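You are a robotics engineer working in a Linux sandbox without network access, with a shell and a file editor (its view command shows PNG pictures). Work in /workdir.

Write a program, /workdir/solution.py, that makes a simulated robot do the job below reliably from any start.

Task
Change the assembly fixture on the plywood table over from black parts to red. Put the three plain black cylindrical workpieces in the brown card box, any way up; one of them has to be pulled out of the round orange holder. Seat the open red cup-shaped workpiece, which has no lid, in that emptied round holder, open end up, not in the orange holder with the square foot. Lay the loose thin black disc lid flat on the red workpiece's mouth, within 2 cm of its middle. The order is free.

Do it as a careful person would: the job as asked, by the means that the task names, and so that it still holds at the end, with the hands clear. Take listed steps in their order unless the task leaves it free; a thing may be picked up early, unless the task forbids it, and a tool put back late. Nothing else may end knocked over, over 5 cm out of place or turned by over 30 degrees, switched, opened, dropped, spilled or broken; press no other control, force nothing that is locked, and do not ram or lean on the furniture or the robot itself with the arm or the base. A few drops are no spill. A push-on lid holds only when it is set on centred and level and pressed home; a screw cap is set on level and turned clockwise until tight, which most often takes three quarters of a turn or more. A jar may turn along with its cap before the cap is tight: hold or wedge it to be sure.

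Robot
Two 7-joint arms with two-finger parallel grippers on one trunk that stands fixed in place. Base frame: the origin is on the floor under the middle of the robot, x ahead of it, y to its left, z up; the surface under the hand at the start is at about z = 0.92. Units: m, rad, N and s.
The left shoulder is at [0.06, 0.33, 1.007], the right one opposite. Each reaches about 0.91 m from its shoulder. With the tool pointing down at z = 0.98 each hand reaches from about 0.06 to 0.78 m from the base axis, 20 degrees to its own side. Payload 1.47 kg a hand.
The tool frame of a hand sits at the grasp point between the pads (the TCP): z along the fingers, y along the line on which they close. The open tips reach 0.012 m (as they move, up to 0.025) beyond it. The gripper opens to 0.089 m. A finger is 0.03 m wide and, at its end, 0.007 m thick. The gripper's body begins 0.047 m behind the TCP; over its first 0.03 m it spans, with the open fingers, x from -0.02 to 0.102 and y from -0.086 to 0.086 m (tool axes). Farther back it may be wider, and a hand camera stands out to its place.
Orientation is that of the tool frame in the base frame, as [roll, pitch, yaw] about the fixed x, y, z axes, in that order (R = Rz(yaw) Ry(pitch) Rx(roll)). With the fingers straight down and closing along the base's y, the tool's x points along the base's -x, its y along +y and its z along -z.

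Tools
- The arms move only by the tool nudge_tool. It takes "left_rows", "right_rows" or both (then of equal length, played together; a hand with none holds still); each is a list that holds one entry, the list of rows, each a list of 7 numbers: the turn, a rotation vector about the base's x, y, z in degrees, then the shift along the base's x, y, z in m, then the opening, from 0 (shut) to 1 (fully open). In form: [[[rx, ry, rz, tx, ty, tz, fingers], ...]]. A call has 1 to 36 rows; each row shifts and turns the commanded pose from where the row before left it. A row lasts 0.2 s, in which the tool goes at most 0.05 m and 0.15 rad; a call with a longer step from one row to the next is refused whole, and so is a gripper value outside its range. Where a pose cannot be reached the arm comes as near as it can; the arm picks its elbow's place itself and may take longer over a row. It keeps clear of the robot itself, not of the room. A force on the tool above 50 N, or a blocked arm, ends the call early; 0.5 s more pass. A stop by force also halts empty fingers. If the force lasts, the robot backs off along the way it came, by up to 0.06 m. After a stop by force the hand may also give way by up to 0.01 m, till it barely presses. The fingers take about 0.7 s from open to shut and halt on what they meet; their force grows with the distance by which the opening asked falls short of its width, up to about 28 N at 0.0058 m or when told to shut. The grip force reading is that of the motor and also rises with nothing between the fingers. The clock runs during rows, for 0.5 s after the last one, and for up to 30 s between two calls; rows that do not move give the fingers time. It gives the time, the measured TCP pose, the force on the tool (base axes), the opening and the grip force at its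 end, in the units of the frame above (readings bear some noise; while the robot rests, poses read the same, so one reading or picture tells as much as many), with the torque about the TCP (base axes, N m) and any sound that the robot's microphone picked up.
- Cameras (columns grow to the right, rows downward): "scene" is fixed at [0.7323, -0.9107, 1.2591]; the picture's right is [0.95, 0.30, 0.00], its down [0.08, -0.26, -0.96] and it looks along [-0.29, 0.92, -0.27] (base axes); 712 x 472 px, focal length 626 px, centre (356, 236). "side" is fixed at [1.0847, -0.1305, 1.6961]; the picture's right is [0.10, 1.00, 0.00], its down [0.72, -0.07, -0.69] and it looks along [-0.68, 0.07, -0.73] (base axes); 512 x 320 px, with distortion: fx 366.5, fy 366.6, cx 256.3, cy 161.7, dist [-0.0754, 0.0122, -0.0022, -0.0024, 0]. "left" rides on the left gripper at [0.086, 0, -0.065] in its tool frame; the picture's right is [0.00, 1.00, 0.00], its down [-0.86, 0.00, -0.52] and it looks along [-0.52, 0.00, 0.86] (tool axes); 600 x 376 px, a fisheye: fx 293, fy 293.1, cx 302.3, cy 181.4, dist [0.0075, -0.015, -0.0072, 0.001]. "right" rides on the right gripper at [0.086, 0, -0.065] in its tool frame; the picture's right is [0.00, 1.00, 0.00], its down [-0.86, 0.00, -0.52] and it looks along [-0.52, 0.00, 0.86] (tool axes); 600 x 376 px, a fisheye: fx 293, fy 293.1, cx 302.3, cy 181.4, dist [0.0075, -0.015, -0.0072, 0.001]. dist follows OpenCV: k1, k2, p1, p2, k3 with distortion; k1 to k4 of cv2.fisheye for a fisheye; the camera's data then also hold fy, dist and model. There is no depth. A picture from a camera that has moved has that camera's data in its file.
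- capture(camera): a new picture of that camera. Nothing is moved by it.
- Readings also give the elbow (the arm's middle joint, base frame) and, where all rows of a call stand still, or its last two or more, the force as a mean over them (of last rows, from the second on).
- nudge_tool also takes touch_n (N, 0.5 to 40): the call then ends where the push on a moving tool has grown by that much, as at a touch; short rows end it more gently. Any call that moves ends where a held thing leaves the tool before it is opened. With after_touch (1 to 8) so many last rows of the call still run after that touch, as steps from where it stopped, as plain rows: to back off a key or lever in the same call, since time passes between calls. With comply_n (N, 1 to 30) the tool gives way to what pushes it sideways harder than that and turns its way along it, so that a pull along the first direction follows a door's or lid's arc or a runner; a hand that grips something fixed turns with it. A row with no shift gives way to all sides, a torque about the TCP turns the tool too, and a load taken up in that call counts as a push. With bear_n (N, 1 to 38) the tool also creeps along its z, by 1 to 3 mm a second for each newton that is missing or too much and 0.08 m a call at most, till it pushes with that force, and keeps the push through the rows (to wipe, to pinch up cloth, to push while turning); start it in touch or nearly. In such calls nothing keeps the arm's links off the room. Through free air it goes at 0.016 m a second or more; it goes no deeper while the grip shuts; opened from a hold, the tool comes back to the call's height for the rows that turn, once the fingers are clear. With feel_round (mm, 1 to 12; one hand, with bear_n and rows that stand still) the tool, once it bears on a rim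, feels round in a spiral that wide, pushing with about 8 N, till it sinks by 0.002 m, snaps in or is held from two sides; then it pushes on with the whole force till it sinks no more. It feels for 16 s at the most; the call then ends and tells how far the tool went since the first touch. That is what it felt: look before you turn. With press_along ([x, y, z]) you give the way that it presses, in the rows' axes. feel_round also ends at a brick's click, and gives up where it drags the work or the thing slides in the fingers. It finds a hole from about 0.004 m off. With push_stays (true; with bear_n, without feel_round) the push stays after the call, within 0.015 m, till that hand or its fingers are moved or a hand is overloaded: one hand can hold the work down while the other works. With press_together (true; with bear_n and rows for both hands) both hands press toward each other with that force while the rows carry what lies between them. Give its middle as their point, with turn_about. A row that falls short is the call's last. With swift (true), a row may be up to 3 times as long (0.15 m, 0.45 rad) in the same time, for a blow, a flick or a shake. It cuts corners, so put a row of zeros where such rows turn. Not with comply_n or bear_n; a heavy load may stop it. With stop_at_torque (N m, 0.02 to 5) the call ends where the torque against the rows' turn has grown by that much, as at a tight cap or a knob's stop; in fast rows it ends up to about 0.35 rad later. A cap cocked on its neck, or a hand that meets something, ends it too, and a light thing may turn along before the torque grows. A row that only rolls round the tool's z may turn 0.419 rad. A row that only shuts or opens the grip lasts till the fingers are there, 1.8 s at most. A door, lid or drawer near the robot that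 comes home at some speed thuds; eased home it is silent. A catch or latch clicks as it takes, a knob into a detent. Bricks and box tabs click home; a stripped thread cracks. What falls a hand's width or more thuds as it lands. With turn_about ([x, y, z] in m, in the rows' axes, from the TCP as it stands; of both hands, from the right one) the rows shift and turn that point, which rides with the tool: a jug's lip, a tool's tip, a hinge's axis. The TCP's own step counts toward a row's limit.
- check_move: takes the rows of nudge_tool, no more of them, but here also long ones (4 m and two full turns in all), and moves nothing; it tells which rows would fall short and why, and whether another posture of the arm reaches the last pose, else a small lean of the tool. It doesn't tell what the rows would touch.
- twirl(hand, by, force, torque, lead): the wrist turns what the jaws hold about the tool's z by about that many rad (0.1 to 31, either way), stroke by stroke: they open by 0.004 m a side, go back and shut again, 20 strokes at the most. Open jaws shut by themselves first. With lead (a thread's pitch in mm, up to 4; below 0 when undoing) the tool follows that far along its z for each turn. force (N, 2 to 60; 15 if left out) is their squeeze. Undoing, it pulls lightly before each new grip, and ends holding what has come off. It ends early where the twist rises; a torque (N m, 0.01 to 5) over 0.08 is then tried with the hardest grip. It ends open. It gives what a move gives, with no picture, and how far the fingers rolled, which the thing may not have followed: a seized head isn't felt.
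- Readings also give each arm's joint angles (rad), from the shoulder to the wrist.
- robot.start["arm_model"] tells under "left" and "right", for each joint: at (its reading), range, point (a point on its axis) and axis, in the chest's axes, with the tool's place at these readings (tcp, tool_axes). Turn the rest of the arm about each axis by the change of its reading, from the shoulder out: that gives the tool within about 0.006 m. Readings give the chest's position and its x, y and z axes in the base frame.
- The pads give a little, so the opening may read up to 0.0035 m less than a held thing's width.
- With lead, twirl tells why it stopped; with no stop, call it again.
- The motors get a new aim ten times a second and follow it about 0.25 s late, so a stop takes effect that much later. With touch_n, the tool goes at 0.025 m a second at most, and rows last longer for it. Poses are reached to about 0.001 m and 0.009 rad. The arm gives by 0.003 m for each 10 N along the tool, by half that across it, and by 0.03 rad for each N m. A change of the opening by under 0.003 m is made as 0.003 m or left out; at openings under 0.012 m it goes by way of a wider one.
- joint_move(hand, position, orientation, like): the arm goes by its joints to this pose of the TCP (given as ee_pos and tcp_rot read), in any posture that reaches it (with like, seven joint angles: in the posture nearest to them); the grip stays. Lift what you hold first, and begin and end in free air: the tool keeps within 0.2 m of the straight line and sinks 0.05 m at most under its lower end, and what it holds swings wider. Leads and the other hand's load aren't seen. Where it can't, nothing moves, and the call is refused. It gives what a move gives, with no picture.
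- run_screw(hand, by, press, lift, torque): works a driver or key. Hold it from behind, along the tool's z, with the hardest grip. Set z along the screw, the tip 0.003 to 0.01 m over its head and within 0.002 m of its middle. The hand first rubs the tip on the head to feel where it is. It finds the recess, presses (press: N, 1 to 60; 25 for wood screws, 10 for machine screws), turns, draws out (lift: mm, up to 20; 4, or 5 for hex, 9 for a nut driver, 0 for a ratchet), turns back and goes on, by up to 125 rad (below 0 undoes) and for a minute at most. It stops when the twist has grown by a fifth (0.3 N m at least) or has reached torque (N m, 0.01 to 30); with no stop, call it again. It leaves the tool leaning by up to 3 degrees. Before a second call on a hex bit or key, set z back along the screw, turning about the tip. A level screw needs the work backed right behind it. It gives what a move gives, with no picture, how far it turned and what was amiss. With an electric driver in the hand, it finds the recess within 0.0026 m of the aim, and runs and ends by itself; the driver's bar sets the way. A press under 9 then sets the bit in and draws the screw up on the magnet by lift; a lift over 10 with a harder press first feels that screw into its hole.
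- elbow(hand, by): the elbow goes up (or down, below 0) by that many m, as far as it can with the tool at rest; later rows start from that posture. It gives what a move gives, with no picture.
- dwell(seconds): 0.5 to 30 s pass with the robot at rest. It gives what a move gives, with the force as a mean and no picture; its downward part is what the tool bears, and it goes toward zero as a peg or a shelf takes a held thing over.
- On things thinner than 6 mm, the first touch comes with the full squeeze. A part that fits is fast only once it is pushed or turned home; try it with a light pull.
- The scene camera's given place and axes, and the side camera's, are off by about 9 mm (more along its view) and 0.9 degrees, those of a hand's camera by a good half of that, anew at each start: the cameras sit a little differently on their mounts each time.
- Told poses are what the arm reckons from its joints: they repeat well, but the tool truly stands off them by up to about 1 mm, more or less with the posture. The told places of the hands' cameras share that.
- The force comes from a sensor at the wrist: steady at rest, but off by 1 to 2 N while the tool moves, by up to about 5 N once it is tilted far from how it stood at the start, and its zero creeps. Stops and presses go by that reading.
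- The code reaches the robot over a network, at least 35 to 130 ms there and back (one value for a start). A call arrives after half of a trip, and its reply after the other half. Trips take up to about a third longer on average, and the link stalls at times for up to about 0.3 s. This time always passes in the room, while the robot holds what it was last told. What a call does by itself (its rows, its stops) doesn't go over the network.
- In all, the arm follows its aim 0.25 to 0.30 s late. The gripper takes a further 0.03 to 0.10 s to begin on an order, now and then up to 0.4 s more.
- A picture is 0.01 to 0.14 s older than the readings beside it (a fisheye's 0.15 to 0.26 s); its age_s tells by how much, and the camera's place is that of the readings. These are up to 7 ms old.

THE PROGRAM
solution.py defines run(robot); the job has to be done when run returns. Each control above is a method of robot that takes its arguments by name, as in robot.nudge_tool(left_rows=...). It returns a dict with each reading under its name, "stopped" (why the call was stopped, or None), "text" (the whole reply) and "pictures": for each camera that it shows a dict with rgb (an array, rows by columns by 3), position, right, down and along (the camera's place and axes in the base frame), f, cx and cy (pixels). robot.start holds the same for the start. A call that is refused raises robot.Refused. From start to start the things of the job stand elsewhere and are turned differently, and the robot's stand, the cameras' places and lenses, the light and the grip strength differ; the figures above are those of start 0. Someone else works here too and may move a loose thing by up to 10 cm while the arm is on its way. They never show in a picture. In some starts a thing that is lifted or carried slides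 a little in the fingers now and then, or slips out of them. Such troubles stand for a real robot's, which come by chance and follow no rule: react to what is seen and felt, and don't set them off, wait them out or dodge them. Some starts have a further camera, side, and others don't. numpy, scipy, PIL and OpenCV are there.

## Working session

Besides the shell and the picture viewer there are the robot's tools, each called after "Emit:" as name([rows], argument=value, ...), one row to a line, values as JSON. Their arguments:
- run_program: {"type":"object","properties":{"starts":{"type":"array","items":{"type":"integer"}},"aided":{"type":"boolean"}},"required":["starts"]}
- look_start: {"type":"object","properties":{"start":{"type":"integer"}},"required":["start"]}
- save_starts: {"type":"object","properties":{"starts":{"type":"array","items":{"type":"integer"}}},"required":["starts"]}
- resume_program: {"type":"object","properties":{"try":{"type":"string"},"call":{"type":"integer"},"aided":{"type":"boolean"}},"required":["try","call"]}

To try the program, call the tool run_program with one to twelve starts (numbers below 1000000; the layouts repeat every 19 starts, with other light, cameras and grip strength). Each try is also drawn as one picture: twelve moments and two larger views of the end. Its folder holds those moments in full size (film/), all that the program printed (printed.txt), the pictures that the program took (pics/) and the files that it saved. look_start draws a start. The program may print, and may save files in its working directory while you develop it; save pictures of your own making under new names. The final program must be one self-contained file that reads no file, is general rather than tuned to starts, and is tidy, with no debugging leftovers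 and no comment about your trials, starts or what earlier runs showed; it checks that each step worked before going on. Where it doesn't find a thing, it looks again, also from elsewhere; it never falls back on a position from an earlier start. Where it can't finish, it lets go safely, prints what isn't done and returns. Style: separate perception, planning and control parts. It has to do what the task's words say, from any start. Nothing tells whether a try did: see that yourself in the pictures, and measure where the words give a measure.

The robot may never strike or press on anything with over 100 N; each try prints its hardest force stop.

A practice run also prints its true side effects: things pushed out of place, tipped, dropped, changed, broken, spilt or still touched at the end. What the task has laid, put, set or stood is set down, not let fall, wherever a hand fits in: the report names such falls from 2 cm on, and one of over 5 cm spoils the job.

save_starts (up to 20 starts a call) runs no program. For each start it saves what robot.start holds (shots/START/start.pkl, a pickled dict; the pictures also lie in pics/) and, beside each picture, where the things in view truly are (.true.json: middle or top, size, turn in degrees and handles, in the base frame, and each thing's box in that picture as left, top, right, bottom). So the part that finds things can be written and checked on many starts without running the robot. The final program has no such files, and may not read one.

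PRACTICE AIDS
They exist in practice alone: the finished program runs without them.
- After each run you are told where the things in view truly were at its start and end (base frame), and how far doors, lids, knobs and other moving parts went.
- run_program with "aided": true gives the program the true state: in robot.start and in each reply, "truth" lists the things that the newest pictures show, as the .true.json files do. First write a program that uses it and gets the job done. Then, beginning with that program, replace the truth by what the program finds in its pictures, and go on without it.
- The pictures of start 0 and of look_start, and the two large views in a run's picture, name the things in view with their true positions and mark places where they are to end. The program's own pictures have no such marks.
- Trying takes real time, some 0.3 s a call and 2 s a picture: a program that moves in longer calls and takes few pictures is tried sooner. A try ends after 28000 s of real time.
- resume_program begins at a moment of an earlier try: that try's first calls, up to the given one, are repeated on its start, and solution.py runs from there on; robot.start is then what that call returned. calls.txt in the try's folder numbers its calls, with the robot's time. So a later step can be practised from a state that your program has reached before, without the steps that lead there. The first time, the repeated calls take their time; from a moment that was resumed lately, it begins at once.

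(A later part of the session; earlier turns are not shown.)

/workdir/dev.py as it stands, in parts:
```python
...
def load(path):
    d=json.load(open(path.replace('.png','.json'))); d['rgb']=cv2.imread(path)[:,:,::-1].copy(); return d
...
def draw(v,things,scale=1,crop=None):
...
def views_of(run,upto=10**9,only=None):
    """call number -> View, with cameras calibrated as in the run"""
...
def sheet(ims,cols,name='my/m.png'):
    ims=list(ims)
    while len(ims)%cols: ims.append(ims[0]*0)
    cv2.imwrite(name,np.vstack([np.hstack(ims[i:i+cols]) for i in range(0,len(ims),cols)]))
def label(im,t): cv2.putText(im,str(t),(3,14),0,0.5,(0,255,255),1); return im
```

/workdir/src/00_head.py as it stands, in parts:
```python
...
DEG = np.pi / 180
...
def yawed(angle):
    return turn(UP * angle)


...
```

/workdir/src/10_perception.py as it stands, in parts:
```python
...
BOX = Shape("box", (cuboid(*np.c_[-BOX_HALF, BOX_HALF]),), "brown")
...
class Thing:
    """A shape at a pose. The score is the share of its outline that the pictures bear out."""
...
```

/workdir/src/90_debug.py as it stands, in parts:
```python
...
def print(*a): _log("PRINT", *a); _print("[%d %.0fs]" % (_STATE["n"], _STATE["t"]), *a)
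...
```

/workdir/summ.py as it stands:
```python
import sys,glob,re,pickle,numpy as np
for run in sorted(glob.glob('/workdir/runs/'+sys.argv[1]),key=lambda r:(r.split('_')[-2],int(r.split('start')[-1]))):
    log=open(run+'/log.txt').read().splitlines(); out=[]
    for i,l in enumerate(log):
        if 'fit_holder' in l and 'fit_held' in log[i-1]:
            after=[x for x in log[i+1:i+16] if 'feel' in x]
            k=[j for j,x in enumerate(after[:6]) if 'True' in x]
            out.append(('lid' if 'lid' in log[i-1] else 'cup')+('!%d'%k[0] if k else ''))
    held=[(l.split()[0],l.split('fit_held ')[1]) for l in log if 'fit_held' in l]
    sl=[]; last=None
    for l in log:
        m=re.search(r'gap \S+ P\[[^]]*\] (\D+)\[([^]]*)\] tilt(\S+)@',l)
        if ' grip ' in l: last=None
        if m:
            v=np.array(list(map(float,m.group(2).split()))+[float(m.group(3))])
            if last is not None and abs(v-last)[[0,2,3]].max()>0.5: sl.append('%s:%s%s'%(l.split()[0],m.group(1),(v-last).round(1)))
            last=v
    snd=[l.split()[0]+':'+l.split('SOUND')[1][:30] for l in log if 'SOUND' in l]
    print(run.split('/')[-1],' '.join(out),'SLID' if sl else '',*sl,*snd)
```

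Emit:
run_program(starts=[9,10,11,12,13,14,15,16,17,18])

```text
start 9: the program ran to its end; ended at 438 s after 263 calls; force stops 0; side effects: none; picture: runs/010_start9/film.png
truly, at the start (base frame, m): workpiece middle [0.423, 0.196, 0.933], turned 0.0 degrees; card box top [0.595, -0.312, 0.922], turned 21.0 degrees; workpiece middle [0.449, 0.16, 0.933], turned 50.0 degrees; workpiece middle [0.695, -0.168, 0.944], turned 0.0 degrees; workpiece middle [0.656, 0.196, 0.932], turned -33.0 degrees; round holder top [0.695, -0.168, 0.932], turned 0.0 degrees; workpiece lid middle [0.582, -0.146, 0.953], turned 140.0 degrees; steep ramp block middle [0.472, -0.069, 0.944], turned -52.0 degrees; shallow ramp block middle [0.581, -0.15, 0.942], turned 140.0 degrees; card box middle [0.595, -0.312, 0.95], turned 21.0 degrees; fixture board middle [0.619, -0.076, 0.923], turned 0.0 degrees
truly, at the end (base frame, m): workpiece middle [0.595, -0.287, 0.936], turned -11.0 degrees; card box top [0.595, -0.312, 0.922], turned 21.0 degrees; workpiece middle [0.564, -0.324, 0.936], turned 50.0 degrees; workpiece middle [0.61, -0.329, 0.936], turned 24.0 degrees; workpiece middle [0.696, -0.164, 0.944], turned -33.0 degrees; round holder top [0.696, -0.165, 0.932], turned -2.0 degrees; workpiece lid middle [0.696, -0.164, 0.959], turned -92.0 degrees; card box middle [0.595, -0.312, 0.95], turned 21.0 degrees; shallow ramp block middle [0.581, -0.15, 0.942], turned 140.0 degrees; teach pendant raise button middle [0.815, 0.363, 0.967], slid to -0.0 (shut 0.0, open 0.003); teach pendant power button middle [0.811, 0.323, 0.967], slid to -0.0 (shut 0.0, open 0.003); teach pendant stop button middle [0.805, 0.271, 0.981], slid to 0.0 (shut 0.0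, open 0.008); round holder middle [0.696, -0.165, 0.949], turned 2.0 degrees; teach pendant lower button middle [0.799, 0.219, 0.967], slid to -0.0 (shut 0.0, open 0.003); steep ramp block middle [0.472, -0.069, 0.944], turned -52.0 degrees
truly, parts that move: teach pendant raise button slides from 0 (shut) to 3 (open) mm: -0 at the start, -0 to -0 on the way, -0 at the end; teach pendant power button slides from 0 (shut) to 3 (open) mm: -0 at the start, -0 to -0 on the way, -0 at the end; teach pendant stop button slides from 0 (shut) to 8 (open) mm: 0 at the start, 0 to 0 on the way, 0 at the end; teach pendant lower button slides from 0 (shut) to 3 (open) mm: -0 at the start, -0 to -0 on the way, -0 at the end
[62 118s] Setback: the black workpiece is not where it was.
[263 438s] Done.

start 10: the program ran to its end; ended at 401 s after 246 calls; force stops 0; side effects: none; picture: runs/010_start10/film.png
truly, at the start (base frame, m): workpiece middle [0.423, 0.196, 0.933], turned 0.0 degrees; card box top [0.595, -0.312, 0.922], turned 21.0 degrees; workpiece middle [0.449, 0.16, 0.933], turned 50.0 degrees; workpiece middle [0.695, -0.168, 0.944], turned 0.0 degrees; workpiece middle [0.681, 0.301, 0.932], turned 32.0 degrees; round holder top [0.695, -0.168, 0.932], turned 0.0 degrees; workpiece lid middle [0.582, -0.146, 0.953], turned 140.0 degrees; steep ramp block middle [0.472, -0.069, 0.944], turned -52.0 degrees; shallow ramp block middle [0.581, -0.15, 0.942], turned 140.0 degrees; card box middle [0.595, -0.312, 0.95], turned 21.0 degrees; fixture board middle [0.619, -0.076, 0.923], turned 0.0 degrees
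truly, at the end (base frame, m): workpiece middle [0.59, -0.286, 0.936], turned -4.0 degrees; card box top [0.595, -0.312, 0.922], turned 21.0 degrees; workpiece middle [0.564, -0.324, 0.936], turned 55.0 degrees; workpiece middle [0.609, -0.328, 0.936], turned 31.0 degrees; workpiece middle [0.696, -0.167, 0.944], turned 38.0 degrees; round holder top [0.696, -0.167, 0.932], turned -1.0 degrees; workpiece lid middle [0.696, -0.167, 0.959], turned -86.0 degrees; card box middle [0.595, -0.312, 0.95], turned 21.0 degrees; shallow ramp block middle [0.581, -0.15, 0.942], turned 140.0 degrees; teach pendant raise button middle [0.815, 0.363, 0.967], slid to -0.0 (shut 0.0, open 0.003); teach pendant power button middle [0.811, 0.323, 0.967], slid to -0.0 (shut 0.0, open 0.003); teach pendant stop button middle [0.805, 0.271, 0.981], slid to 0.0 (shut 0.0, open 0.008); round holder middle [0.696, -0.167, 0.949], turned 3.0 degrees; teach pendant lower button middle [0.799, 0.219, 0.967], slid to -0.0 (shut 0.0, open 0.003); steep ramp block middle [0.472, -0.069, 0.944], turned -52.0 degrees
truly, parts that move: teach pendant raise button slides from 0 (shut) to 3 (open) mm: -0 at the start, -0 to -0 on the way, -0 at the end; teach pendant power button slides from 0 (shut) to 3 (open) mm: -0 at the start, -0 to -0 on the way, -0 at the end; teach pendant stop button slides from 0 (shut) to 8 (open) mm: 0 at the start, 0 to 0 on the way, 0 at the end; teach pendant lower button slides from 0 (shut) to 3 (open) mm: -0 at the start, -0 to -0 on the way, -0 at the end
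[121 200s] Setback: the red workpiece slipped out of the fingers.
[246 401s] Done.

start 11: the program ran to its end; ended at 317 s after 193 calls; force stops 0; side effects: none; picture: runs/010_start11/film.png
truly, at the start (base frame, m): workpiece middle [0.423, 0.146, 0.933], turned 0.0 degrees; card box top [0.595, -0.362, 0.922], turned 21.0 degrees; workpiece middle [0.449, 0.11, 0.933], turned 50.0 degrees; workpiece middle [0.695, -0.218, 0.944], turned 0.0 degrees; workpiece middle [0.601, 0.316, 0.932], turned -125.0 degrees; round holder top [0.695, -0.218, 0.932], turned 0.0 degrees; workpiece lid middle [0.582, -0.196, 0.953], turned 140.0 degrees; steep ramp block middle [0.472, -0.119, 0.944], turned -52.0 degrees; shallow ramp block middle [0.581, -0.2, 0.942], turned 140.0 degrees; card box middle [0.595, -0.362, 0.95], turned 21.0 degrees; fixture board middle [0.619, -0.126, 0.923], turned 0.0 degrees
truly, at the end (base frame, m): workpiece middle [0.591, -0.338, 0.936], turned -1.0 degrees; card box top [0.595, -0.362, 0.922], turned 21.0 degrees; workpiece middle [0.564, -0.374, 0.936], turned 53.0 degrees; workpiece middle [0.609, -0.378, 0.936], turned 24.0 degrees; workpiece middle [0.695, -0.217, 0.944], turned -120.0 degrees; round holder top [0.695, -0.217, 0.932], turned 1.0 degrees; workpiece lid middle [0.695, -0.217, 0.959], turned -90.0 degrees; card box middle [0.595, -0.362, 0.95], turned 21.0 degrees; shallow ramp block middle [0.581, -0.2, 0.942], turned 140.0 degrees; round holder middle [0.695, -0.217, 0.949], turned 5.0 degrees; steep ramp block middle [0.472, -0.119, 0.944], turned -52.0 degrees; teach pendant raise button middle [0.815, 0.313, 0.967], slid to -0.0 (shut 0.0, open 0.003); teach pendant power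 button middle [0.811, 0.273, 0.967], slid to -0.0 (shut 0.0, open 0.003); fixture board middle [0.619, -0.126, 0.923], turned 0.0 degrees; teach pendant stop button middle [0.805, 0.221, 0.981], slid to 0.0 (shut 0.0, open 0.008)
truly, parts that move: teach pendant raise button slides from 0 (shut) to 3 (open) mm: -0 at the start, -0 to -0 on the way, -0 at the end; teach pendant power button slides from 0 (shut) to 3 (open) mm: -0 at the start, -0 to -0 on the way, -0 at the end; teach pendant stop button slides from 0 (shut) to 8 (open) mm: 0 at the start, 0 to 0 on the way, 0 at the end; teach pendant lower button slides from 0 (shut) to 3 (open) mm: -0 at the start, -0 to -0 on the way, -0 at the end
[193 317s] Done.

start 12: the program ran to its end; ended at 308 s after 196 calls; force stops 0; side effects: none; picture: runs/010_start12/film.png
truly, at the start (base frame, m): workpiece middle [0.423, 0.196, 0.933], turned 0.0 degrees; card box top [0.595, -0.312, 0.922], turned 21.0 degrees; workpiece middle [0.449, 0.16, 0.933], turned 50.0 degrees; workpiece middle [0.695, -0.168, 0.944], turned 0.0 degrees; workpiece middle [0.686, 0.343, 0.932], turned 4.0 degrees; round holder top [0.695, -0.168, 0.932], turned 0.0 degrees; workpiece lid middle [0.582, -0.146, 0.953], turned 140.0 degrees; steep ramp block middle [0.472, -0.069, 0.944], turned -52.0 degrees; shallow ramp block middle [0.581, -0.15, 0.942], turned 140.0 degrees; card box middle [0.595, -0.312, 0.95], turned 21.0 degrees; fixture board middle [0.619, -0.076, 0.923], turned 0.0 degrees; round holder middle [0.695, -0.168, 0.949], turned 4.0 degrees
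truly, at the end (base frame, m): workpiece middle [0.592, -0.288, 0.936], turned 3.0 degrees; card box top [0.595, -0.312, 0.922], turned 21.0 degrees; workpiece middle [0.564, -0.325, 0.936], turned 50.0 degrees; workpiece middle [0.608, -0.328, 0.936], turned 24.0 degrees; workpiece middle [0.695, -0.169, 0.944], turned 6.0 degrees; round holder top [0.696, -0.169, 0.932], turned -1.0 degrees; workpiece lid middle [0.695, -0.169, 0.959], turned -94.0 degrees; card box middle [0.595, -0.312, 0.95], turned 21.0 degrees; shallow ramp block middle [0.581, -0.15, 0.942], turned 140.0 degrees; teach pendant raise button middle [0.815, 0.363, 0.967], slid to -0.0 (shut 0.0, open 0.003); teach pendant power button middle [0.811, 0.323, 0.967], slid to -0.0 (shut 0.0, open 0.003); teach pendant stop button middle [0.805, 0.271, 0.981], slid to 0.0 (shut 0.0, open 0.008); round holder middle [0.696, -0.169, 0.949], turned 3.0 degrees; teach pendant lower button middle [0.799, 0.219, 0.967], slid to -0.0 (shut 0.0, open 0.003); steep ramp block middle [0.472, -0.069, 0.944], turned -52.0 degrees
truly, parts that move: teach pendant raise button slides from 0 (shut) to 3 (open) mm: -0 at the start, -0 to -0 on the way, -0 at the end; teach pendant power button slides from 0 (shut) to 3 (open) mm: -0 at the start, -0 to -0 on the way, -0 at the end; teach pendant stop button slides from 0 (shut) to 8 (open) mm: 0 at the start, 0 to 0 on the way, 0 at the end; teach pendant lower button slides from 0 (shut) to 3 (open) mm: -0 at the start, -0 to -0 on the way, -0 at the end
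[196 308s] Done.

start 13: the program ran to its end; ended at 400 s after 253 calls; force stops 0; side effects: none; picture: runs/010_start13/film.png
truly, at the start (base frame, m): workpiece middle [0.373, 0.196, 0.933], turned 0.0 degrees; card box top [0.545, -0.312, 0.922], turned 21.0 degrees; workpiece middle [0.399, 0.16, 0.933], turned 50.0 degrees; workpiece middle [0.645, -0.168, 0.944], turned 0.0 degrees; workpiece middle [0.65, 0.196, 0.932], turned 34.0 degrees; round holder top [0.645, -0.168, 0.932], turned 0.0 degrees; workpiece lid middle [0.532, -0.146, 0.953], turned 140.0 degrees; steep ramp block middle [0.422, -0.069, 0.944], turned -52.0 degrees; shallow ramp block middle [0.531, -0.15, 0.942], turned 140.0 degrees; card box middle [0.545, -0.312, 0.95], turned 21.0 degrees; fixture board middle [0.569, -0.076, 0.923], turned 0.0 degrees; round holder middle [0.645, -0.168, 0.949], turned 4.0 degrees; lid magazine middle [0.717, -0.05, 0.978], turned 3.0 degrees; teach pendant lower button middle [0.749, 0.219, 0.967], slid to -0.0 (shut 0.0, open 0.003)
truly, at the end (base frame, m): workpiece middle [0.541, -0.288, 0.936], turned 5.0 degrees; card box top [0.545, -0.312, 0.922], turned 21.0 degrees; workpiece middle [0.558, -0.328, 0.936], turned 46.0 degrees; workpiece middle [0.515, -0.324, 0.936], turned 24.0 degrees; workpiece middle [0.646, -0.168, 0.944], turned 34.0 degrees; round holder top [0.645, -0.167, 0.932], turned 0.0 degrees; workpiece lid middle [0.646, -0.167, 0.959], turned -93.0 degrees; card box middle [0.545, -0.312, 0.95], turned 21.0 degrees; teach pendant raise button middle [0.765, 0.363, 0.967], slid to -0.0 (shut 0.0, open 0.003); teach pendant power button middle [0.761, 0.323, 0.967], slid to -0.0 (shut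 0.0, open 0.003); shallow ramp block middle [0.531, -0.15, 0.942], turned 140.0 degrees; teach pendant stop button middle [0.755, 0.271, 0.981], slid to 0.0 (shut 0.0, open 0.008); round holder middle [0.645, -0.167, 0.949], turned 4.0 degrees; teach pendant lower button middle [0.749, 0.219, 0.967], slid to -0.0 (shut 0.0, open 0.003)
truly, parts that move: teach pendant lower button slides from 0 (shut) to 3 (open) mm: -0 at the start, -0 to -0 on the way, -0 at the end; teach pendant raise button slides from 0 (shut) to 3 (open) mm: -0 at the start, -0 to -0 on the way, -0 at the end; teach pendant power button slides from 0 (shut) to 3 (open) mm: -0 at the start, -0 to -0 on the way, -0 at the end; teach pendant stop button slides from 0 (shut) to 8 (open) mm: 0 at the start, 0 to 0 on the way, 0 at the end
[49 86s] Setback: the box is not where it was.
[253 400s] Done.

start 14: the program ran to its end; ended at 567 s after 319 calls; force stops 0; side effects: none; picture: runs/010_start14/film.png
truly, at the start (base frame, m): workpiece middle [0.423, 0.196, 0.933], turned 0.0 degrees; card box top [0.595, -0.312, 0.922], turned 21.0 degrees; workpiece middle [0.449, 0.16, 0.933], turned 50.0 degrees; workpiece middle [0.695, -0.168, 0.944], turned 0.0 degrees; workpiece middle [0.669, 0.193, 0.932], turned 101.0 degrees; round holder top [0.695, -0.168, 0.932], turned 0.0 degrees; workpiece lid middle [0.582, -0.146, 0.953], turned 140.0 degrees; steep ramp block middle [0.472, -0.069, 0.944], turned -52.0 degrees; shallow ramp block middle [0.581, -0.15, 0.942], turned 140.0 degrees; card box middle [0.595, -0.312, 0.95], turned 21.0 degrees; fixture board middle [0.619, -0.076, 0.923], turned 0.0 degrees; round holder middle [0.695, -0.168, 0.949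], turned 4.0 degrees
truly, at the end (base frame, m): workpiece middle [0.595, -0.288, 0.936], turned 4.0 degrees; card box top [0.595, -0.312, 0.922], turned 21.0 degrees; workpiece middle [0.449, 0.16, 0.933], turned 50.0 degrees; workpiece middle [0.61, -0.329, 0.936], turned 24.0 degrees; workpiece middle [0.696, -0.166, 0.944], turned 101.0 degrees; round holder top [0.696, -0.165, 0.932], turned 1.0 degrees; workpiece lid middle [0.696, -0.165, 0.959], turned 91.0 degrees; card box middle [0.595, -0.312, 0.95], turned 21.0 degrees; shallow ramp block middle [0.581, -0.15, 0.942], turned 140.0 degrees; teach pendant raise button middle [0.815, 0.363, 0.967], slid to -0.0 (shut 0.0, open 0.003); teach pendant power button middle [0.811, 0.323, 0.967], slid to -0.0 (shut 0.0, open 0.003); teach pendant stop button middle [0.805, 0.271, 0.981], slid to 0.0 (shut 0.0, open 0.008); round holder middle [0.696, -0.165, 0.949], turned 5.0 degrees; teach pendant lower button middle [0.799, 0.219, 0.967], slid to -0.0 (shut 0.0, open 0.003); steep ramp block middle [0.472, -0.069, 0.944], turned -52.0 degrees
truly, parts that move: teach pendant stop button slides from 0 (shut) to 8 (open) mm: 0 at the start, 0 to 0 on the way, 0 at the end; teach pendant lower button slides from 0 (shut) to 3 (open) mm: -0 at the start, -0 to -0 on the way, -0 at the end; teach pendant power button slides from 0 (shut) to 3 (open) mm: -0 at the start, -0 to -0 on the way, -0 at the end; teach pendant raise button slides from 0 (shut) to 3 (open) mm: -0 at the start, -0 to -0 on the way, -0 at the end
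[206 354s] Setback: the right arm fell short of its goal.
[281 496s] Setback: the right arm fell short of its goal.
[318 563s] Setback: the right arm fell short of its goal.
[319 567s] Not done: the three black workpieces do not all show in the box.

start 15: the program ran to its end; ended at 364 s after 222 calls; force stops 0; side effects: none; picture: runs/010_start15/film.png
truly, at the start (base frame, m): workpiece middle [0.423, 0.146, 0.933], turned 0.0 degrees; card box top [0.595, -0.362, 0.922], turned 21.0 degrees; workpiece middle [0.449, 0.11, 0.933], turned 50.0 degrees; workpiece middle [0.695, -0.218, 0.944], turned 0.0 degrees; workpiece middle [0.496, 0.182, 0.932], turned -34.0 degrees; round holder top [0.695, -0.218, 0.932], turned 0.0 degrees; workpiece lid middle [0.582, -0.196, 0.953], turned 140.0 degrees; steep ramp block middle [0.472, -0.119, 0.944], turned -52.0 degrees; shallow ramp block middle [0.581, -0.2, 0.942], turned 140.0 degrees; fixture board middle [0.619, -0.126, 0.923], turned 0.0 degrees; card box middle [0.595, -0.362, 0.95], turned 21.0 degrees
truly, at the end (base frame, m): workpiece middle [0.592, -0.338, 0.936], turned 5.0 degrees; card box top [0.595, -0.362, 0.922], turned 21.0 degrees; workpiece middle [0.564, -0.374, 0.936], turned 53.0 degrees; workpiece middle [0.609, -0.379, 0.936], turned 24.0 degrees; workpiece middle [0.695, -0.216, 0.944], turned -19.0 degrees; round holder top [0.695, -0.216, 0.932], turned -1.0 degrees; workpiece lid middle [0.695, -0.215, 0.959], turned -93.0 degrees; card box middle [0.595, -0.362, 0.95], turned 21.0 degrees; shallow ramp block middle [0.581, -0.2, 0.942], turned 140.0 degrees; round holder middle [0.695, -0.216, 0.949], turned 3.0 degrees; steep ramp block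 middle [0.472, -0.119, 0.944], turned -52.0 degrees; teach pendant raise button middle [0.815, 0.313, 0.967], slid to -0.0 (shut 0.0, open 0.003); teach pendant power button middle [0.811, 0.273, 0.967], slid to -0.0 (shut 0.0, open 0.003); fixture board middle [0.619, -0.126, 0.923], turned 0.0 degrees; teach pendant stop button middle [0.805, 0.221, 0.981], slid to 0.0 (shut 0.0, open 0.008)
truly, parts that move: teach pendant stop button slides from 0 (shut) to 8 (open) mm: 0 at the start, 0 to 0 on the way, 0 at the end; teach pendant lower button slides from 0 (shut) to 3 (open) mm: -0 at the start, -0 to -0 on the way, -0 at the end; teach pendant raise button slides from 0 (shut) to 3 (open) mm: -0 at the start, -0 to -0 on the way, -0 at the end; teach pendant power button slides from 0 (shut) to 3 (open) mm: -0 at the start, -0 to -0 on the way, -0 at the end
[118 200s] Setback: the red workpiece slipped out of the fingers.
[222 364s] Done.

start 16: the program ran to its end; ended at 386 s after 237 calls; force stops 0; side effects: none; picture: runs/010_start16/film.png
truly, at the start (base frame, m): workpiece middle [0.373, 0.196, 0.933], turned 0.0 degrees; card box top [0.545, -0.312, 0.922], turned 21.0 degrees; workpiece middle [0.399, 0.16, 0.933], turned 50.0 degrees; workpiece middle [0.645, -0.168, 0.944], turned 0.0 degrees; workpiece middle [0.668, 0.166, 0.932], turned 54.0 degrees; round holder top [0.645, -0.168, 0.932], turned 0.0 degrees; workpiece lid middle [0.532, -0.146, 0.953], turned 140.0 degrees; steep ramp block middle [0.422, -0.069, 0.944], turned -52.0 degrees; shallow ramp block middle [0.531, -0.15, 0.942], turned 140.0 degrees; fixture board middle [0.569, -0.076, 0.923], turned 0.0 degrees; card box middle [0.545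, -0.312, 0.95], turned 21.0 degrees; round holder middle [0.645, -0.168, 0.949], turned 4.0 degrees; lid magazine middle [0.717, -0.05, 0.978], turned 3.0 degrees
truly, at the end (base frame, m): workpiece middle [0.541, -0.288, 0.936], turned 6.0 degrees; card box top [0.545, -0.312, 0.922], turned 21.0 degrees; workpiece middle [0.514, -0.324, 0.936], turned 32.0 degrees; workpiece middle [0.559, -0.329, 0.936], turned 23.0 degrees; workpiece middle [0.646, -0.168, 0.944], turned 57.0 degrees; round holder top [0.646, -0.168, 0.932], turned -1.0 degrees; workpiece lid middle [0.646, -0.167, 0.959], turned -84.0 degrees; card box middle [0.545, -0.312, 0.95], turned 21.0 degrees; teach pendant raise button middle [0.765, 0.363, 0.967], slid to -0.0 (shut 0.0, open 0.003); teach pendant power button middle [0.761, 0.323, 0.967], slid to -0.0 (shut 0.0, open 0.003); shallow ramp block middle [0.531, -0.15, 0.942], turned 140.0 degrees; teach pendant stop button middle [0.755, 0.271, 0.981], slid to 0.0 (shut 0.0, open 0.008); round holder middle [0.646, -0.168, 0.949], turned 3.0 degrees; teach pendant lower button middle [0.749, 0.219, 0.967], slid to -0.0 (shut 0.0, open 0.003)
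truly, parts that move: teach pendant raise button slides from 0 (shut) to 3 (open) mm: -0 at the start, -0 to -0 on the way, -0 at the end; teach pendant power button slides from 0 (shut) to 3 (open) mm: -0 at the start, -0 to -0 on the way, -0 at the end; teach pendant stop button slides from 0 (shut) to 8 (open) mm: 0 at the start, 0 to 0 on the way, 0 at the end; teach pendant lower button slides from 0 (shut) to 3 (open) mm: -0 at the start, -0 to -0 on the way, -0 at the end
[63 115s] Setback: the black workpiece is not where it was.
[237 386s] Done.

start 17: the program ran to its end; ended at 412 s after 258 calls; force stops 0; side effects: none; picture: runs/010_start17/film.png
truly, at the start (base frame, m): workpiece middle [0.423, 0.196, 0.933], turned 0.0 degrees; card box top [0.595, -0.312, 0.922], turned 21.0 degrees; workpiece middle [0.449, 0.16, 0.933], turned 50.0 degrees; workpiece middle [0.695, -0.168, 0.944], turned 0.0 degrees; workpiece middle [0.596, 0.361, 0.932], turned 35.0 degrees; round holder top [0.695, -0.168, 0.932], turned 0.0 degrees; workpiece lid middle [0.582, -0.146, 0.953], turned 140.0 degrees; steep ramp block middle [0.472, -0.069, 0.944], turned -52.0 degrees; shallow ramp block middle [0.581, -0.15, 0.942], turned 140.0 degrees; card box middle [0.595, -0.312, 0.95], turned 21.0 degrees; fixture board middle [0.619, -0.076, 0.923], turned 0.0 degrees; round holder middle [0.695, -0.168, 0.949], turned 4.0 degrees
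truly, at the end (base frame, m): workpiece middle [0.583, -0.295, 0.936], turned 4.0 degrees; card box top [0.595, -0.312, 0.922], turned 21.0 degrees; workpiece middle [0.627, -0.3, 0.936], turned 49.0 degrees; workpiece middle [0.594, -0.339, 0.936], turned 2.0 degrees; workpiece middle [0.695, -0.168, 0.944], turned 36.0 degrees; round holder top [0.695, -0.168, 0.932], turned -1.0 degrees; workpiece lid middle [0.695, -0.168, 0.959], turned -94.0 degrees; card box middle [0.595, -0.312, 0.95], turned 21.0 degrees; shallow ramp block middle [0.581, -0.15, 0.942], turned 140.0 degrees; teach pendant raise button middle [0.815, 0.363, 0.967], slid to -0.0 (shut 0.0, open 0.003); teach pendant power button middle [0.811, 0.323, 0.967], slid to -0.0 (shut 0.0, open 0.003); teach pendant stop button middle [0.805, 0.271, 0.981], slid to 0.0 (shut 0.0, open 0.008); round holder middle [0.695, -0.168, 0.949], turned 3.0 degrees; teach pendant lower button middle [0.799, 0.219, 0.967], slid to -0.0 (shut 0.0, open 0.003); steep ramp block middle [0.472, -0.069, 0.944], turned -52.0 degrees
truly, parts that move: teach pendant raise button slides from 0 (shut) to 3 (open) mm: -0 at the start, -0 to -0 on the way, -0 at the end; teach pendant power button slides from 0 (shut) to 3 (open) mm: -0 at the start, -0 to -0 on the way, -0 at the end; teach pendant stop button slides from 0 (shut) to 8 (open) mm: 0 at the start, 0 to 0 on the way, 0 at the end; teach pendant lower button slides from 0 (shut) to 3 (open) mm: -0 at the start, -0 to -0 on the way, -0 at the end
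[49 87s] Setback: the box is not where it was.
[258 412s] Done.

start 18: the program ran to its end; ended at 382 s after 226 calls; force stops 0; side effects: none; picture: runs/010_start18/film.png
truly, at the start (base frame, m): workpiece middle [0.423, 0.146, 0.933], turned 0.0 degrees; card box top [0.595, -0.362, 0.922], turned 21.0 degrees; workpiece middle [0.449, 0.11, 0.933], turned 50.0 degrees; workpiece middle [0.695, -0.218, 0.944], turned 0.0 degrees; workpiece middle [0.547, 0.126, 0.932], turned 135.0 degrees; round holder top [0.695, -0.218, 0.932], turned 0.0 degrees; workpiece lid middle [0.582, -0.196, 0.953], turned 140.0 degrees; steep ramp block middle [0.472, -0.119, 0.944], turned -52.0 degrees; shallow ramp block middle [0.581, -0.2, 0.942], turned 140.0 degrees; fixture board middle [0.619, -0.126, 0.923], turned 0.0 degrees; card box middle [0.595, -0.362, 0.95], turned 21.0 degrees; round holder middle [0.695, -0.218, 0.949], turned 4.0 degrees
truly, at the end (base frame, m): workpiece middle [0.565, -0.373, 0.943], turned 98.0 degrees; card box top [0.595, -0.362, 0.922], turned 21.0 degrees; workpiece middle [0.591, -0.338, 0.936], turned 52.0 degrees; workpiece middle [0.608, -0.378, 0.936], turned 24.0 degrees; workpiece middle [0.694, -0.216, 0.944], turned 130.0 degrees; round holder top [0.695, -0.216, 0.932], turned -1.0 degrees; workpiece lid middle [0.695, -0.215, 0.959], turned -92.0 degrees; card box middle [0.595, -0.362, 0.95], turned 21.0 degrees; shallow ramp block middle [0.581, -0.2, 0.942], turned 140.0 degrees; round holder middle [0.695, -0.216, 0.949], turned 3.0 degrees; steep ramp block middle [0.462, -0.126, 0.944], turned -38.0 degrees; teach pendant raise button middle [0.815, 0.313, 0.967], slid to -0.0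 (shut 0.0, open 0.003); teach pendant power button middle [0.811, 0.273, 0.967], slid to -0.0 (shut 0.0, open 0.003); fixture board middle [0.619, -0.126, 0.923], turned 0.0 degrees; teach pendant stop button middle [0.805, 0.221, 0.981], slid to 0.0 (shut 0.0, open 0.008)
truly, parts that move: teach pendant raise button slides from 0 (shut) to 3 (open) mm: -0 at the start, -0 to -0 on the way, -0 at the end; teach pendant power button slides from 0 (shut) to 3 (open) mm: -0 at the start, -0 to -0 on the way, -0 at the end; teach pendant stop button slides from 0 (shut) to 8 (open) mm: 0 at the start, 0 to 0 on the way, 0 at the end; teach pendant lower button slides from 0 (shut) to 3 (open) mm: -0 at the start, -0 to -0 on the way, -0 at the end
[74 133s] Setback: the black workpiece slipped out of the fingers.
[226 382s] Done.
```

```bash
cd /workdir; python3 summ.py '010*'; grep "find_\|PRINT" runs/010_start14/log.txt | cut -c1-260; for s in 13 17; do awk '$1>=33 && $1<=49' runs/010_start$s/log.txt | grep "box" | cut -c1-160; done; awk '$1>=55 && $1<=140' runs/010_start18/log.txt | grep -v "settle\|with_mouth\|carry_h" | sed -e 's/ T \[[^]]*\]//' | cut -c1-220
```

```text
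010_start9 cup lid SLID 246:lid[-0.3  0.5  1.6  0. ]
010_start10 cup lid SLID 230:lid[-1.   0.6  1.6 -0.4]
010_start11 cup lid 
010_start12 cup lid 
010_start13 cup lid SLID 237:lid[-1.   1.   1.7 -0.7]
010_start14 cup lid 
010_start15 cup lid 
010_start16 cup lid 
010_start17 cup lid 
010_start18 cup lid SLID 210:lid[-0.4 -0.1  2.   0.1]
 31  51.4 find_holder round[ 696.8 -167.9  925.7] tilt0.0@0 yaw-3.2 s0.94
 31  51.4 find_box box[ 595.9 -312.2  950. ] tilt0.0@0 yaw21.0 s0.84
 31  51.4 find_parts [lid[ 582.4 -146.   954.8] tilt18.8@139 yaw1.2 s0.96, red w[668.8 194.6 933.1] tilt0.0@0 yaw0.0 s0.92, black[422.9 196.9 931.4] tilt0.0@0 yaw0.0 s0.93]
199 328.6 find_holder round[ 697.7 -165.8  926.7] tilt0.0@0 yaw178.5 s0.95
199 328.6 find_box box[ 596.  -312.5  950. ] tilt0.0@0 yaw20.9 s0.89
199 328.6 find_parts [black[448.8 161.3 931.9] tilt0.0@0 yaw0.0 s0.90, lid[ 697.7 -165.9  961. ] tilt5.2@-123 yaw0.7 s0.73]
206 354.1 PRINT Setback: the right arm fell short of its goal.
236 400.3 find_holder round[ 697.4 -165.7  926.7] tilt0.0@0 yaw-0.8 s0.85
236 400.3 find_box box[ 596.4 -312.2  950. ] tilt0.0@0 yaw21.0 s0.88
236 400.3 find_parts []
274 471.8 find_holder round[ 697.8 -165.   926.6] tilt0.0@0 yaw-2.0 s0.94
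274 471.8 find_box box[ 596.4 -312.2  950. ] tilt0.0@0 yaw20.9 s0.86
274 471.8 find_parts [black[448.7 161.4 931.6] tilt0.0@0 yaw0.0 s0.93, lid[ 696.8 -164.8  962.8] tilt5.7@-113 yaw-0.0 s0.73]
281 496.4 PRINT Setback: the right arm fell short of its goal.
311 541.6 find_holder round[ 698.  -165.2  927.4] tilt0.0@0 yaw178.6 s0.94
311 541.6 find_box box[ 596.5 -312.1  950. ] tilt0.0@0 yaw20.9 s0.88
311 541.6 find_parts [black[448.9 161.4 931.7] tilt0.0@0 yaw0.0 s0.93, lid[ 698.7 -165.5  961. ] tilt4.9@-126 yaw0.2 s0.73]
318 562.9 PRINT Setback: the right arm fell short of its goal.
319 567.4 PRINT Not done: the three black workpieces do not all show in the box.
 33  61.1 fit_box box[ 547.1 -311.7  950. ] tilt0.0@0 yaw21.0 s0.54
 33  61.1 box_content []
 46  82.7 choose_box_slot [[  6. -20. -27.], 0.000]
 49  85.8 fit_box box[ 545.8 -312.9  950. ] tilt0.0@0 yaw21.5 s0.44
 49  85.8 PRINT Setback: the box is not where it was.
 33  61.8 fit_box box[ 595.4 -312.   950. ] tilt0.0@0 yaw21.0 s0.74
 33  61.8 box_content []
 46  84.2 choose_box_slot [[  6. -20. -27.], 0.000]
 49  87.1 fit_box box[ 595.2 -313.5  950. ] tilt0.0@0 yaw20.9 s0.43
 49  87.1 PRINT Setback: the box is not where it was.
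 59 109.8 fit_box box[ 594.9 -361.7  950. ] tilt0.0@0 yaw21.0 s0.99
 59 109.8 box_content [black[ 608.4 -376.5  935.5] tilt0.0@0 yaw0.0 s0.00]
 59 109.8 choose_box_slot [[  4.  24. -27.], 0.000]
 59 109.8 choose_grip Grip(right use yaw-67 lean0 cost0.0)
 63 117.0 refit black[422.7 145.9 932.4] tilt0.0@0 yaw0.0 s0.89
 63 117.0 choose_grip Grip(right use yaw-67 lean0 cost0.0)
 65 122.6 r feel [ 0.3 -0.  -0.2] -> False F [ 0.2 -0.4 -0.2] gap 53.6 P[423.  145.9 979.6] 
 66 122.6 refit black[422.6 146.6 932.1] tilt0.0@0 yaw0.0 s0.82
 67 124.7 r feel [-0.3  0.2  0.2] -> False F [ 0.  -0.2  0.3] gap 53.6 P[422.4 146.1 956. ] 
 70 127.2 fit_held black[-0.2  0.4 23.8] tilt179.8@-22 yaw-67.4 s0.61
 70 127.2 r grip  -> None F [0.4 0.1 2.7] gap 39.6 P[422.4 146.3 956.4] black[ 0.5  0.  24. ] tilt179.9@-90 yaw-67.4 s0.89
 72 129.3 fit_held black[-0.5  0.5 24. ] tilt179.6@-12 yaw-67.4 s0.98
 72 129.3 choose_box_slot [[  4.  24. -27.], 0.000]
 74 133.2 STOP stopped in row 8 (right hand): the held thing left the tool; the commanded pose is now the measured one
 74 133.2 PRINT Setback: the black workpiece slipped out of the fingers.
106 180.6 find_holder round[ 695.5 -217.4  926.5] tilt0.0@0 yaw175.8 s0.97
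106 180.6 find_box box[ 595.  -361.4  950. ] tilt0.0@0 yaw21.0 s0.86
106 180.6 find_parts [lid[ 581.1 -195.4  955. ] tilt18.8@140 yaw1.2 s1.00, black[447.5 108.8 932.3] tilt0.0@0 yaw0.0 s0.93, red w[545.2 125.4 932.8] tilt0.0@0 yaw0.0 s0.91, black[498.5 -57.3 946.3] tilt90.0@13 yaw12.8 s0
108 195.1 fit_box box[ 595.  -361.7  950. ] tilt0.0@0 yaw21.0 s0.95
108 195.1 box_content [black[ 608.5 -376.6  935.5] tilt0.0@0 yaw0.0 s0.00]
112 203.1 holder_content []
112 203.1 fit_holder round[ 694.9 -217.5  925.1] tilt0.0@0 yaw177.5 s0.96
112 203.1 choose_box_slot [[  4.  24. -27.], 0.000]
112 203.1 choose_grip Grip(right use yaw-71 lean0 cost0.0)
116 209.9 refit black[448.5 109.8 932.2] tilt0.0@0 yaw0.0 s0.93
116 209.9 choose_grip Grip(right use yaw-71 lean0 cost0.0)
118 215.3 r feel [-0.2 -0.1  1.1] -> False F [0.1 0.  0.6] gap 53.6 P[448.3 109.7 980.7] 
119 215.3 refit black[448.3 110.6 932. ] tilt0.0@0 yaw0.0 s0.91
120 217.6 r feel [-0.6 -0.   0.1] -> False F [ 0.1 -0.5  0.1] gap 53.6 P[447.9 109.8 955.7] 
123 219.6 fit_held black[-0.7  0.4 23.7] tilt179.8@-33 yaw-71.6 s0.97
123 219.6 r grip  -> None F [-0.1 -0.3  0.1] gap 39.6 P[448.  109.9 956.1] black[ 0.2  0.  23.9] tilt179.9@-39 yaw-71.6 s0.93
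125 221.7 fit_held black[-0.7  0.6 24.3] tilt179.8@-24 yaw-71.6 s0.98
125 221.7 choose_box_slot [[  4.  24. -27.], 0.000]
128 226.7 fit_box box[ 594.5 -361.1  950. ] tilt0.0@0 yaw21.0 s0.99
130 231.7 r feel [-0.2  0.2 -0.5] -> False F [ 0.3 -0.3  0. ] gap 39.6 P[ 590.4 -337.3  967.9] black[ 0.2  0.6 23.9] tilt179.9@-39 yaw-71.6 s0.93
131 233.6 STOP stopped in row 6 (right hand): the force on the tool changed by as much as was asked; the commanded pose now lies on the row's line, as far along as t
131 233.6 r feel [-0.2  0.1 13.1] -> True F [ 0.3 -0.4  0.5] gap 39.6 P[ 590.4 -337.4  960.5] black[ 0.2  0.6 23.9] tilt179.9@-39 yaw-71.6 s0.93
136 241.5 fit_box box[ 594.7 -361.3  950. ] tilt0.0@0 yaw21.0 s0.92
136 241.5 box_content [black[ 608.1 -378.7  935.5] tilt0.0@0 yaw0.0 s0.00, black[ 590.1 -335.   935.5] tilt0.0@0 yaw0.0 s0.00]
136 241.5 choose_box_slot [[-34.  -0. -27.], 1.571]
136 241.5 choose_grip Grip(right use yaw13 lean0 cost0.0)
140 248.8 refit black[498.9 -55.7 946.1] tilt93.7@13 yaw-176.1 s0.80
140 248.8 choose_grip Grip(right use yaw13 lean0 cost0.0)
```

```bash
cd /workdir && cat > t16.py <<'E'
from dev import *
ims=[]
for run,ns,c in (('runs/010_start13',(33,49),(0.545,-0.312)),('runs/010_start17',(33,49),(0.595,-0.312))):
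    V=views_of(run,only=set(ns)); B=Thing(BOX,np.array([*c,0.95]),yawed(21*DEG))
    for n in ns: ims.append(label(draw(V[n],[B]),n))
sheet(ims,2)
E
python3 t16.py; python3 - <<'E'
import pickle,numpy as np
np.set_printoptions(precision=3,suppress=True,linewidth=200)
rec=pickle.load(open('/workdir/runs/010_start14/rec.pkl','rb'))
for n in range(199,208):
    name,k,r=rec[n]
    if name=='nudge_tool':
        rows=np.array(k.get('right_rows',[[[0]*7]])[0]); print(n,len(rows),rows[:,:6].sum(0),r['right_ee_pos'],r['right_tcp_rot'],r['right_joint angles'])
print(rec[206][2]['text'][:600])
E
```

```text
200 17 [-18.92  -25.597  89.019   0.036   0.096  -0.08 ] [0.5446, -0.314, 1.0601] [3.14, -0.435, 0.032] [1.26, -0.63, -0.993, 2.185, -0.754, 0.986, 0.545]
202 16 [-20.814  20.901  83.75    0.152   0.142  -0.   ] [0.6979, -0.1713, 1.0603] [3.093, -0.014, 1.546] [3.028, -0.944, -1.977, 0.649, -0.897, 1.799, -1.047]
204 13 [  4.565   1.133 -89.885  -0.006   0.006  -0.   ] [0.6921, -0.1655, 1.0601] [-3.133, -0.053, -0.028] [3.007, -0.885, -2.066, 0.738, -0.792, 1.744, 0.541]
206 12 [  1.09    3.321 -66.822  -0.243   0.327  -0.   ] [0.5498, 0.0252, 1.0603] [-3.119, -0.011, -0.71] [3.058, -0.911, -1.642, 1.103, -0.958, 1.778, 1.777]
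207 19 [ -2.077   0.669 130.659  -0.08   -0.485   0.09 ] [0.4705, -0.4612, 1.1507] [3.138, -0.002, 1.567] [1.937, -1.276, -0.735, 1.518, -1.196, 2.377, -0.962]
t: 354.1
left_ee_pos: [0.4689, 0.46, 1.1492]
left_tcp_rot: [-3.136, -0.001, -1.571]
left_ft_force: [0.3, -0.4, 0.5]
left_ft_torque: [0.05, 0.04, 0.0]
left_finger_gap: 0.0884
left_grip_force: 0.0
left_joint angles: [0.276, -0.157, -0.518, 1.663, -0.075, 1.611, -1.812]
left_elbow: [0.066, 0.355, 1.3038]
right_ee_pos: [0.5498, 0.0252, 1.0603]
right_tcp_rot: [-3.119, -0.011, -0.71]
right_ft_force: [-0.2, -0.6, -0.3]
right_ft_torque: [0.1, -0.04, 0.0]
right_finger_gap: 0.0888
right_grip_force: 0.1
right_joint angles: [3.058, -0.911, -1.642, 1.103, -0.958, 1.778, 1.777]
right_elbow: [0.297, -0.297, 
```

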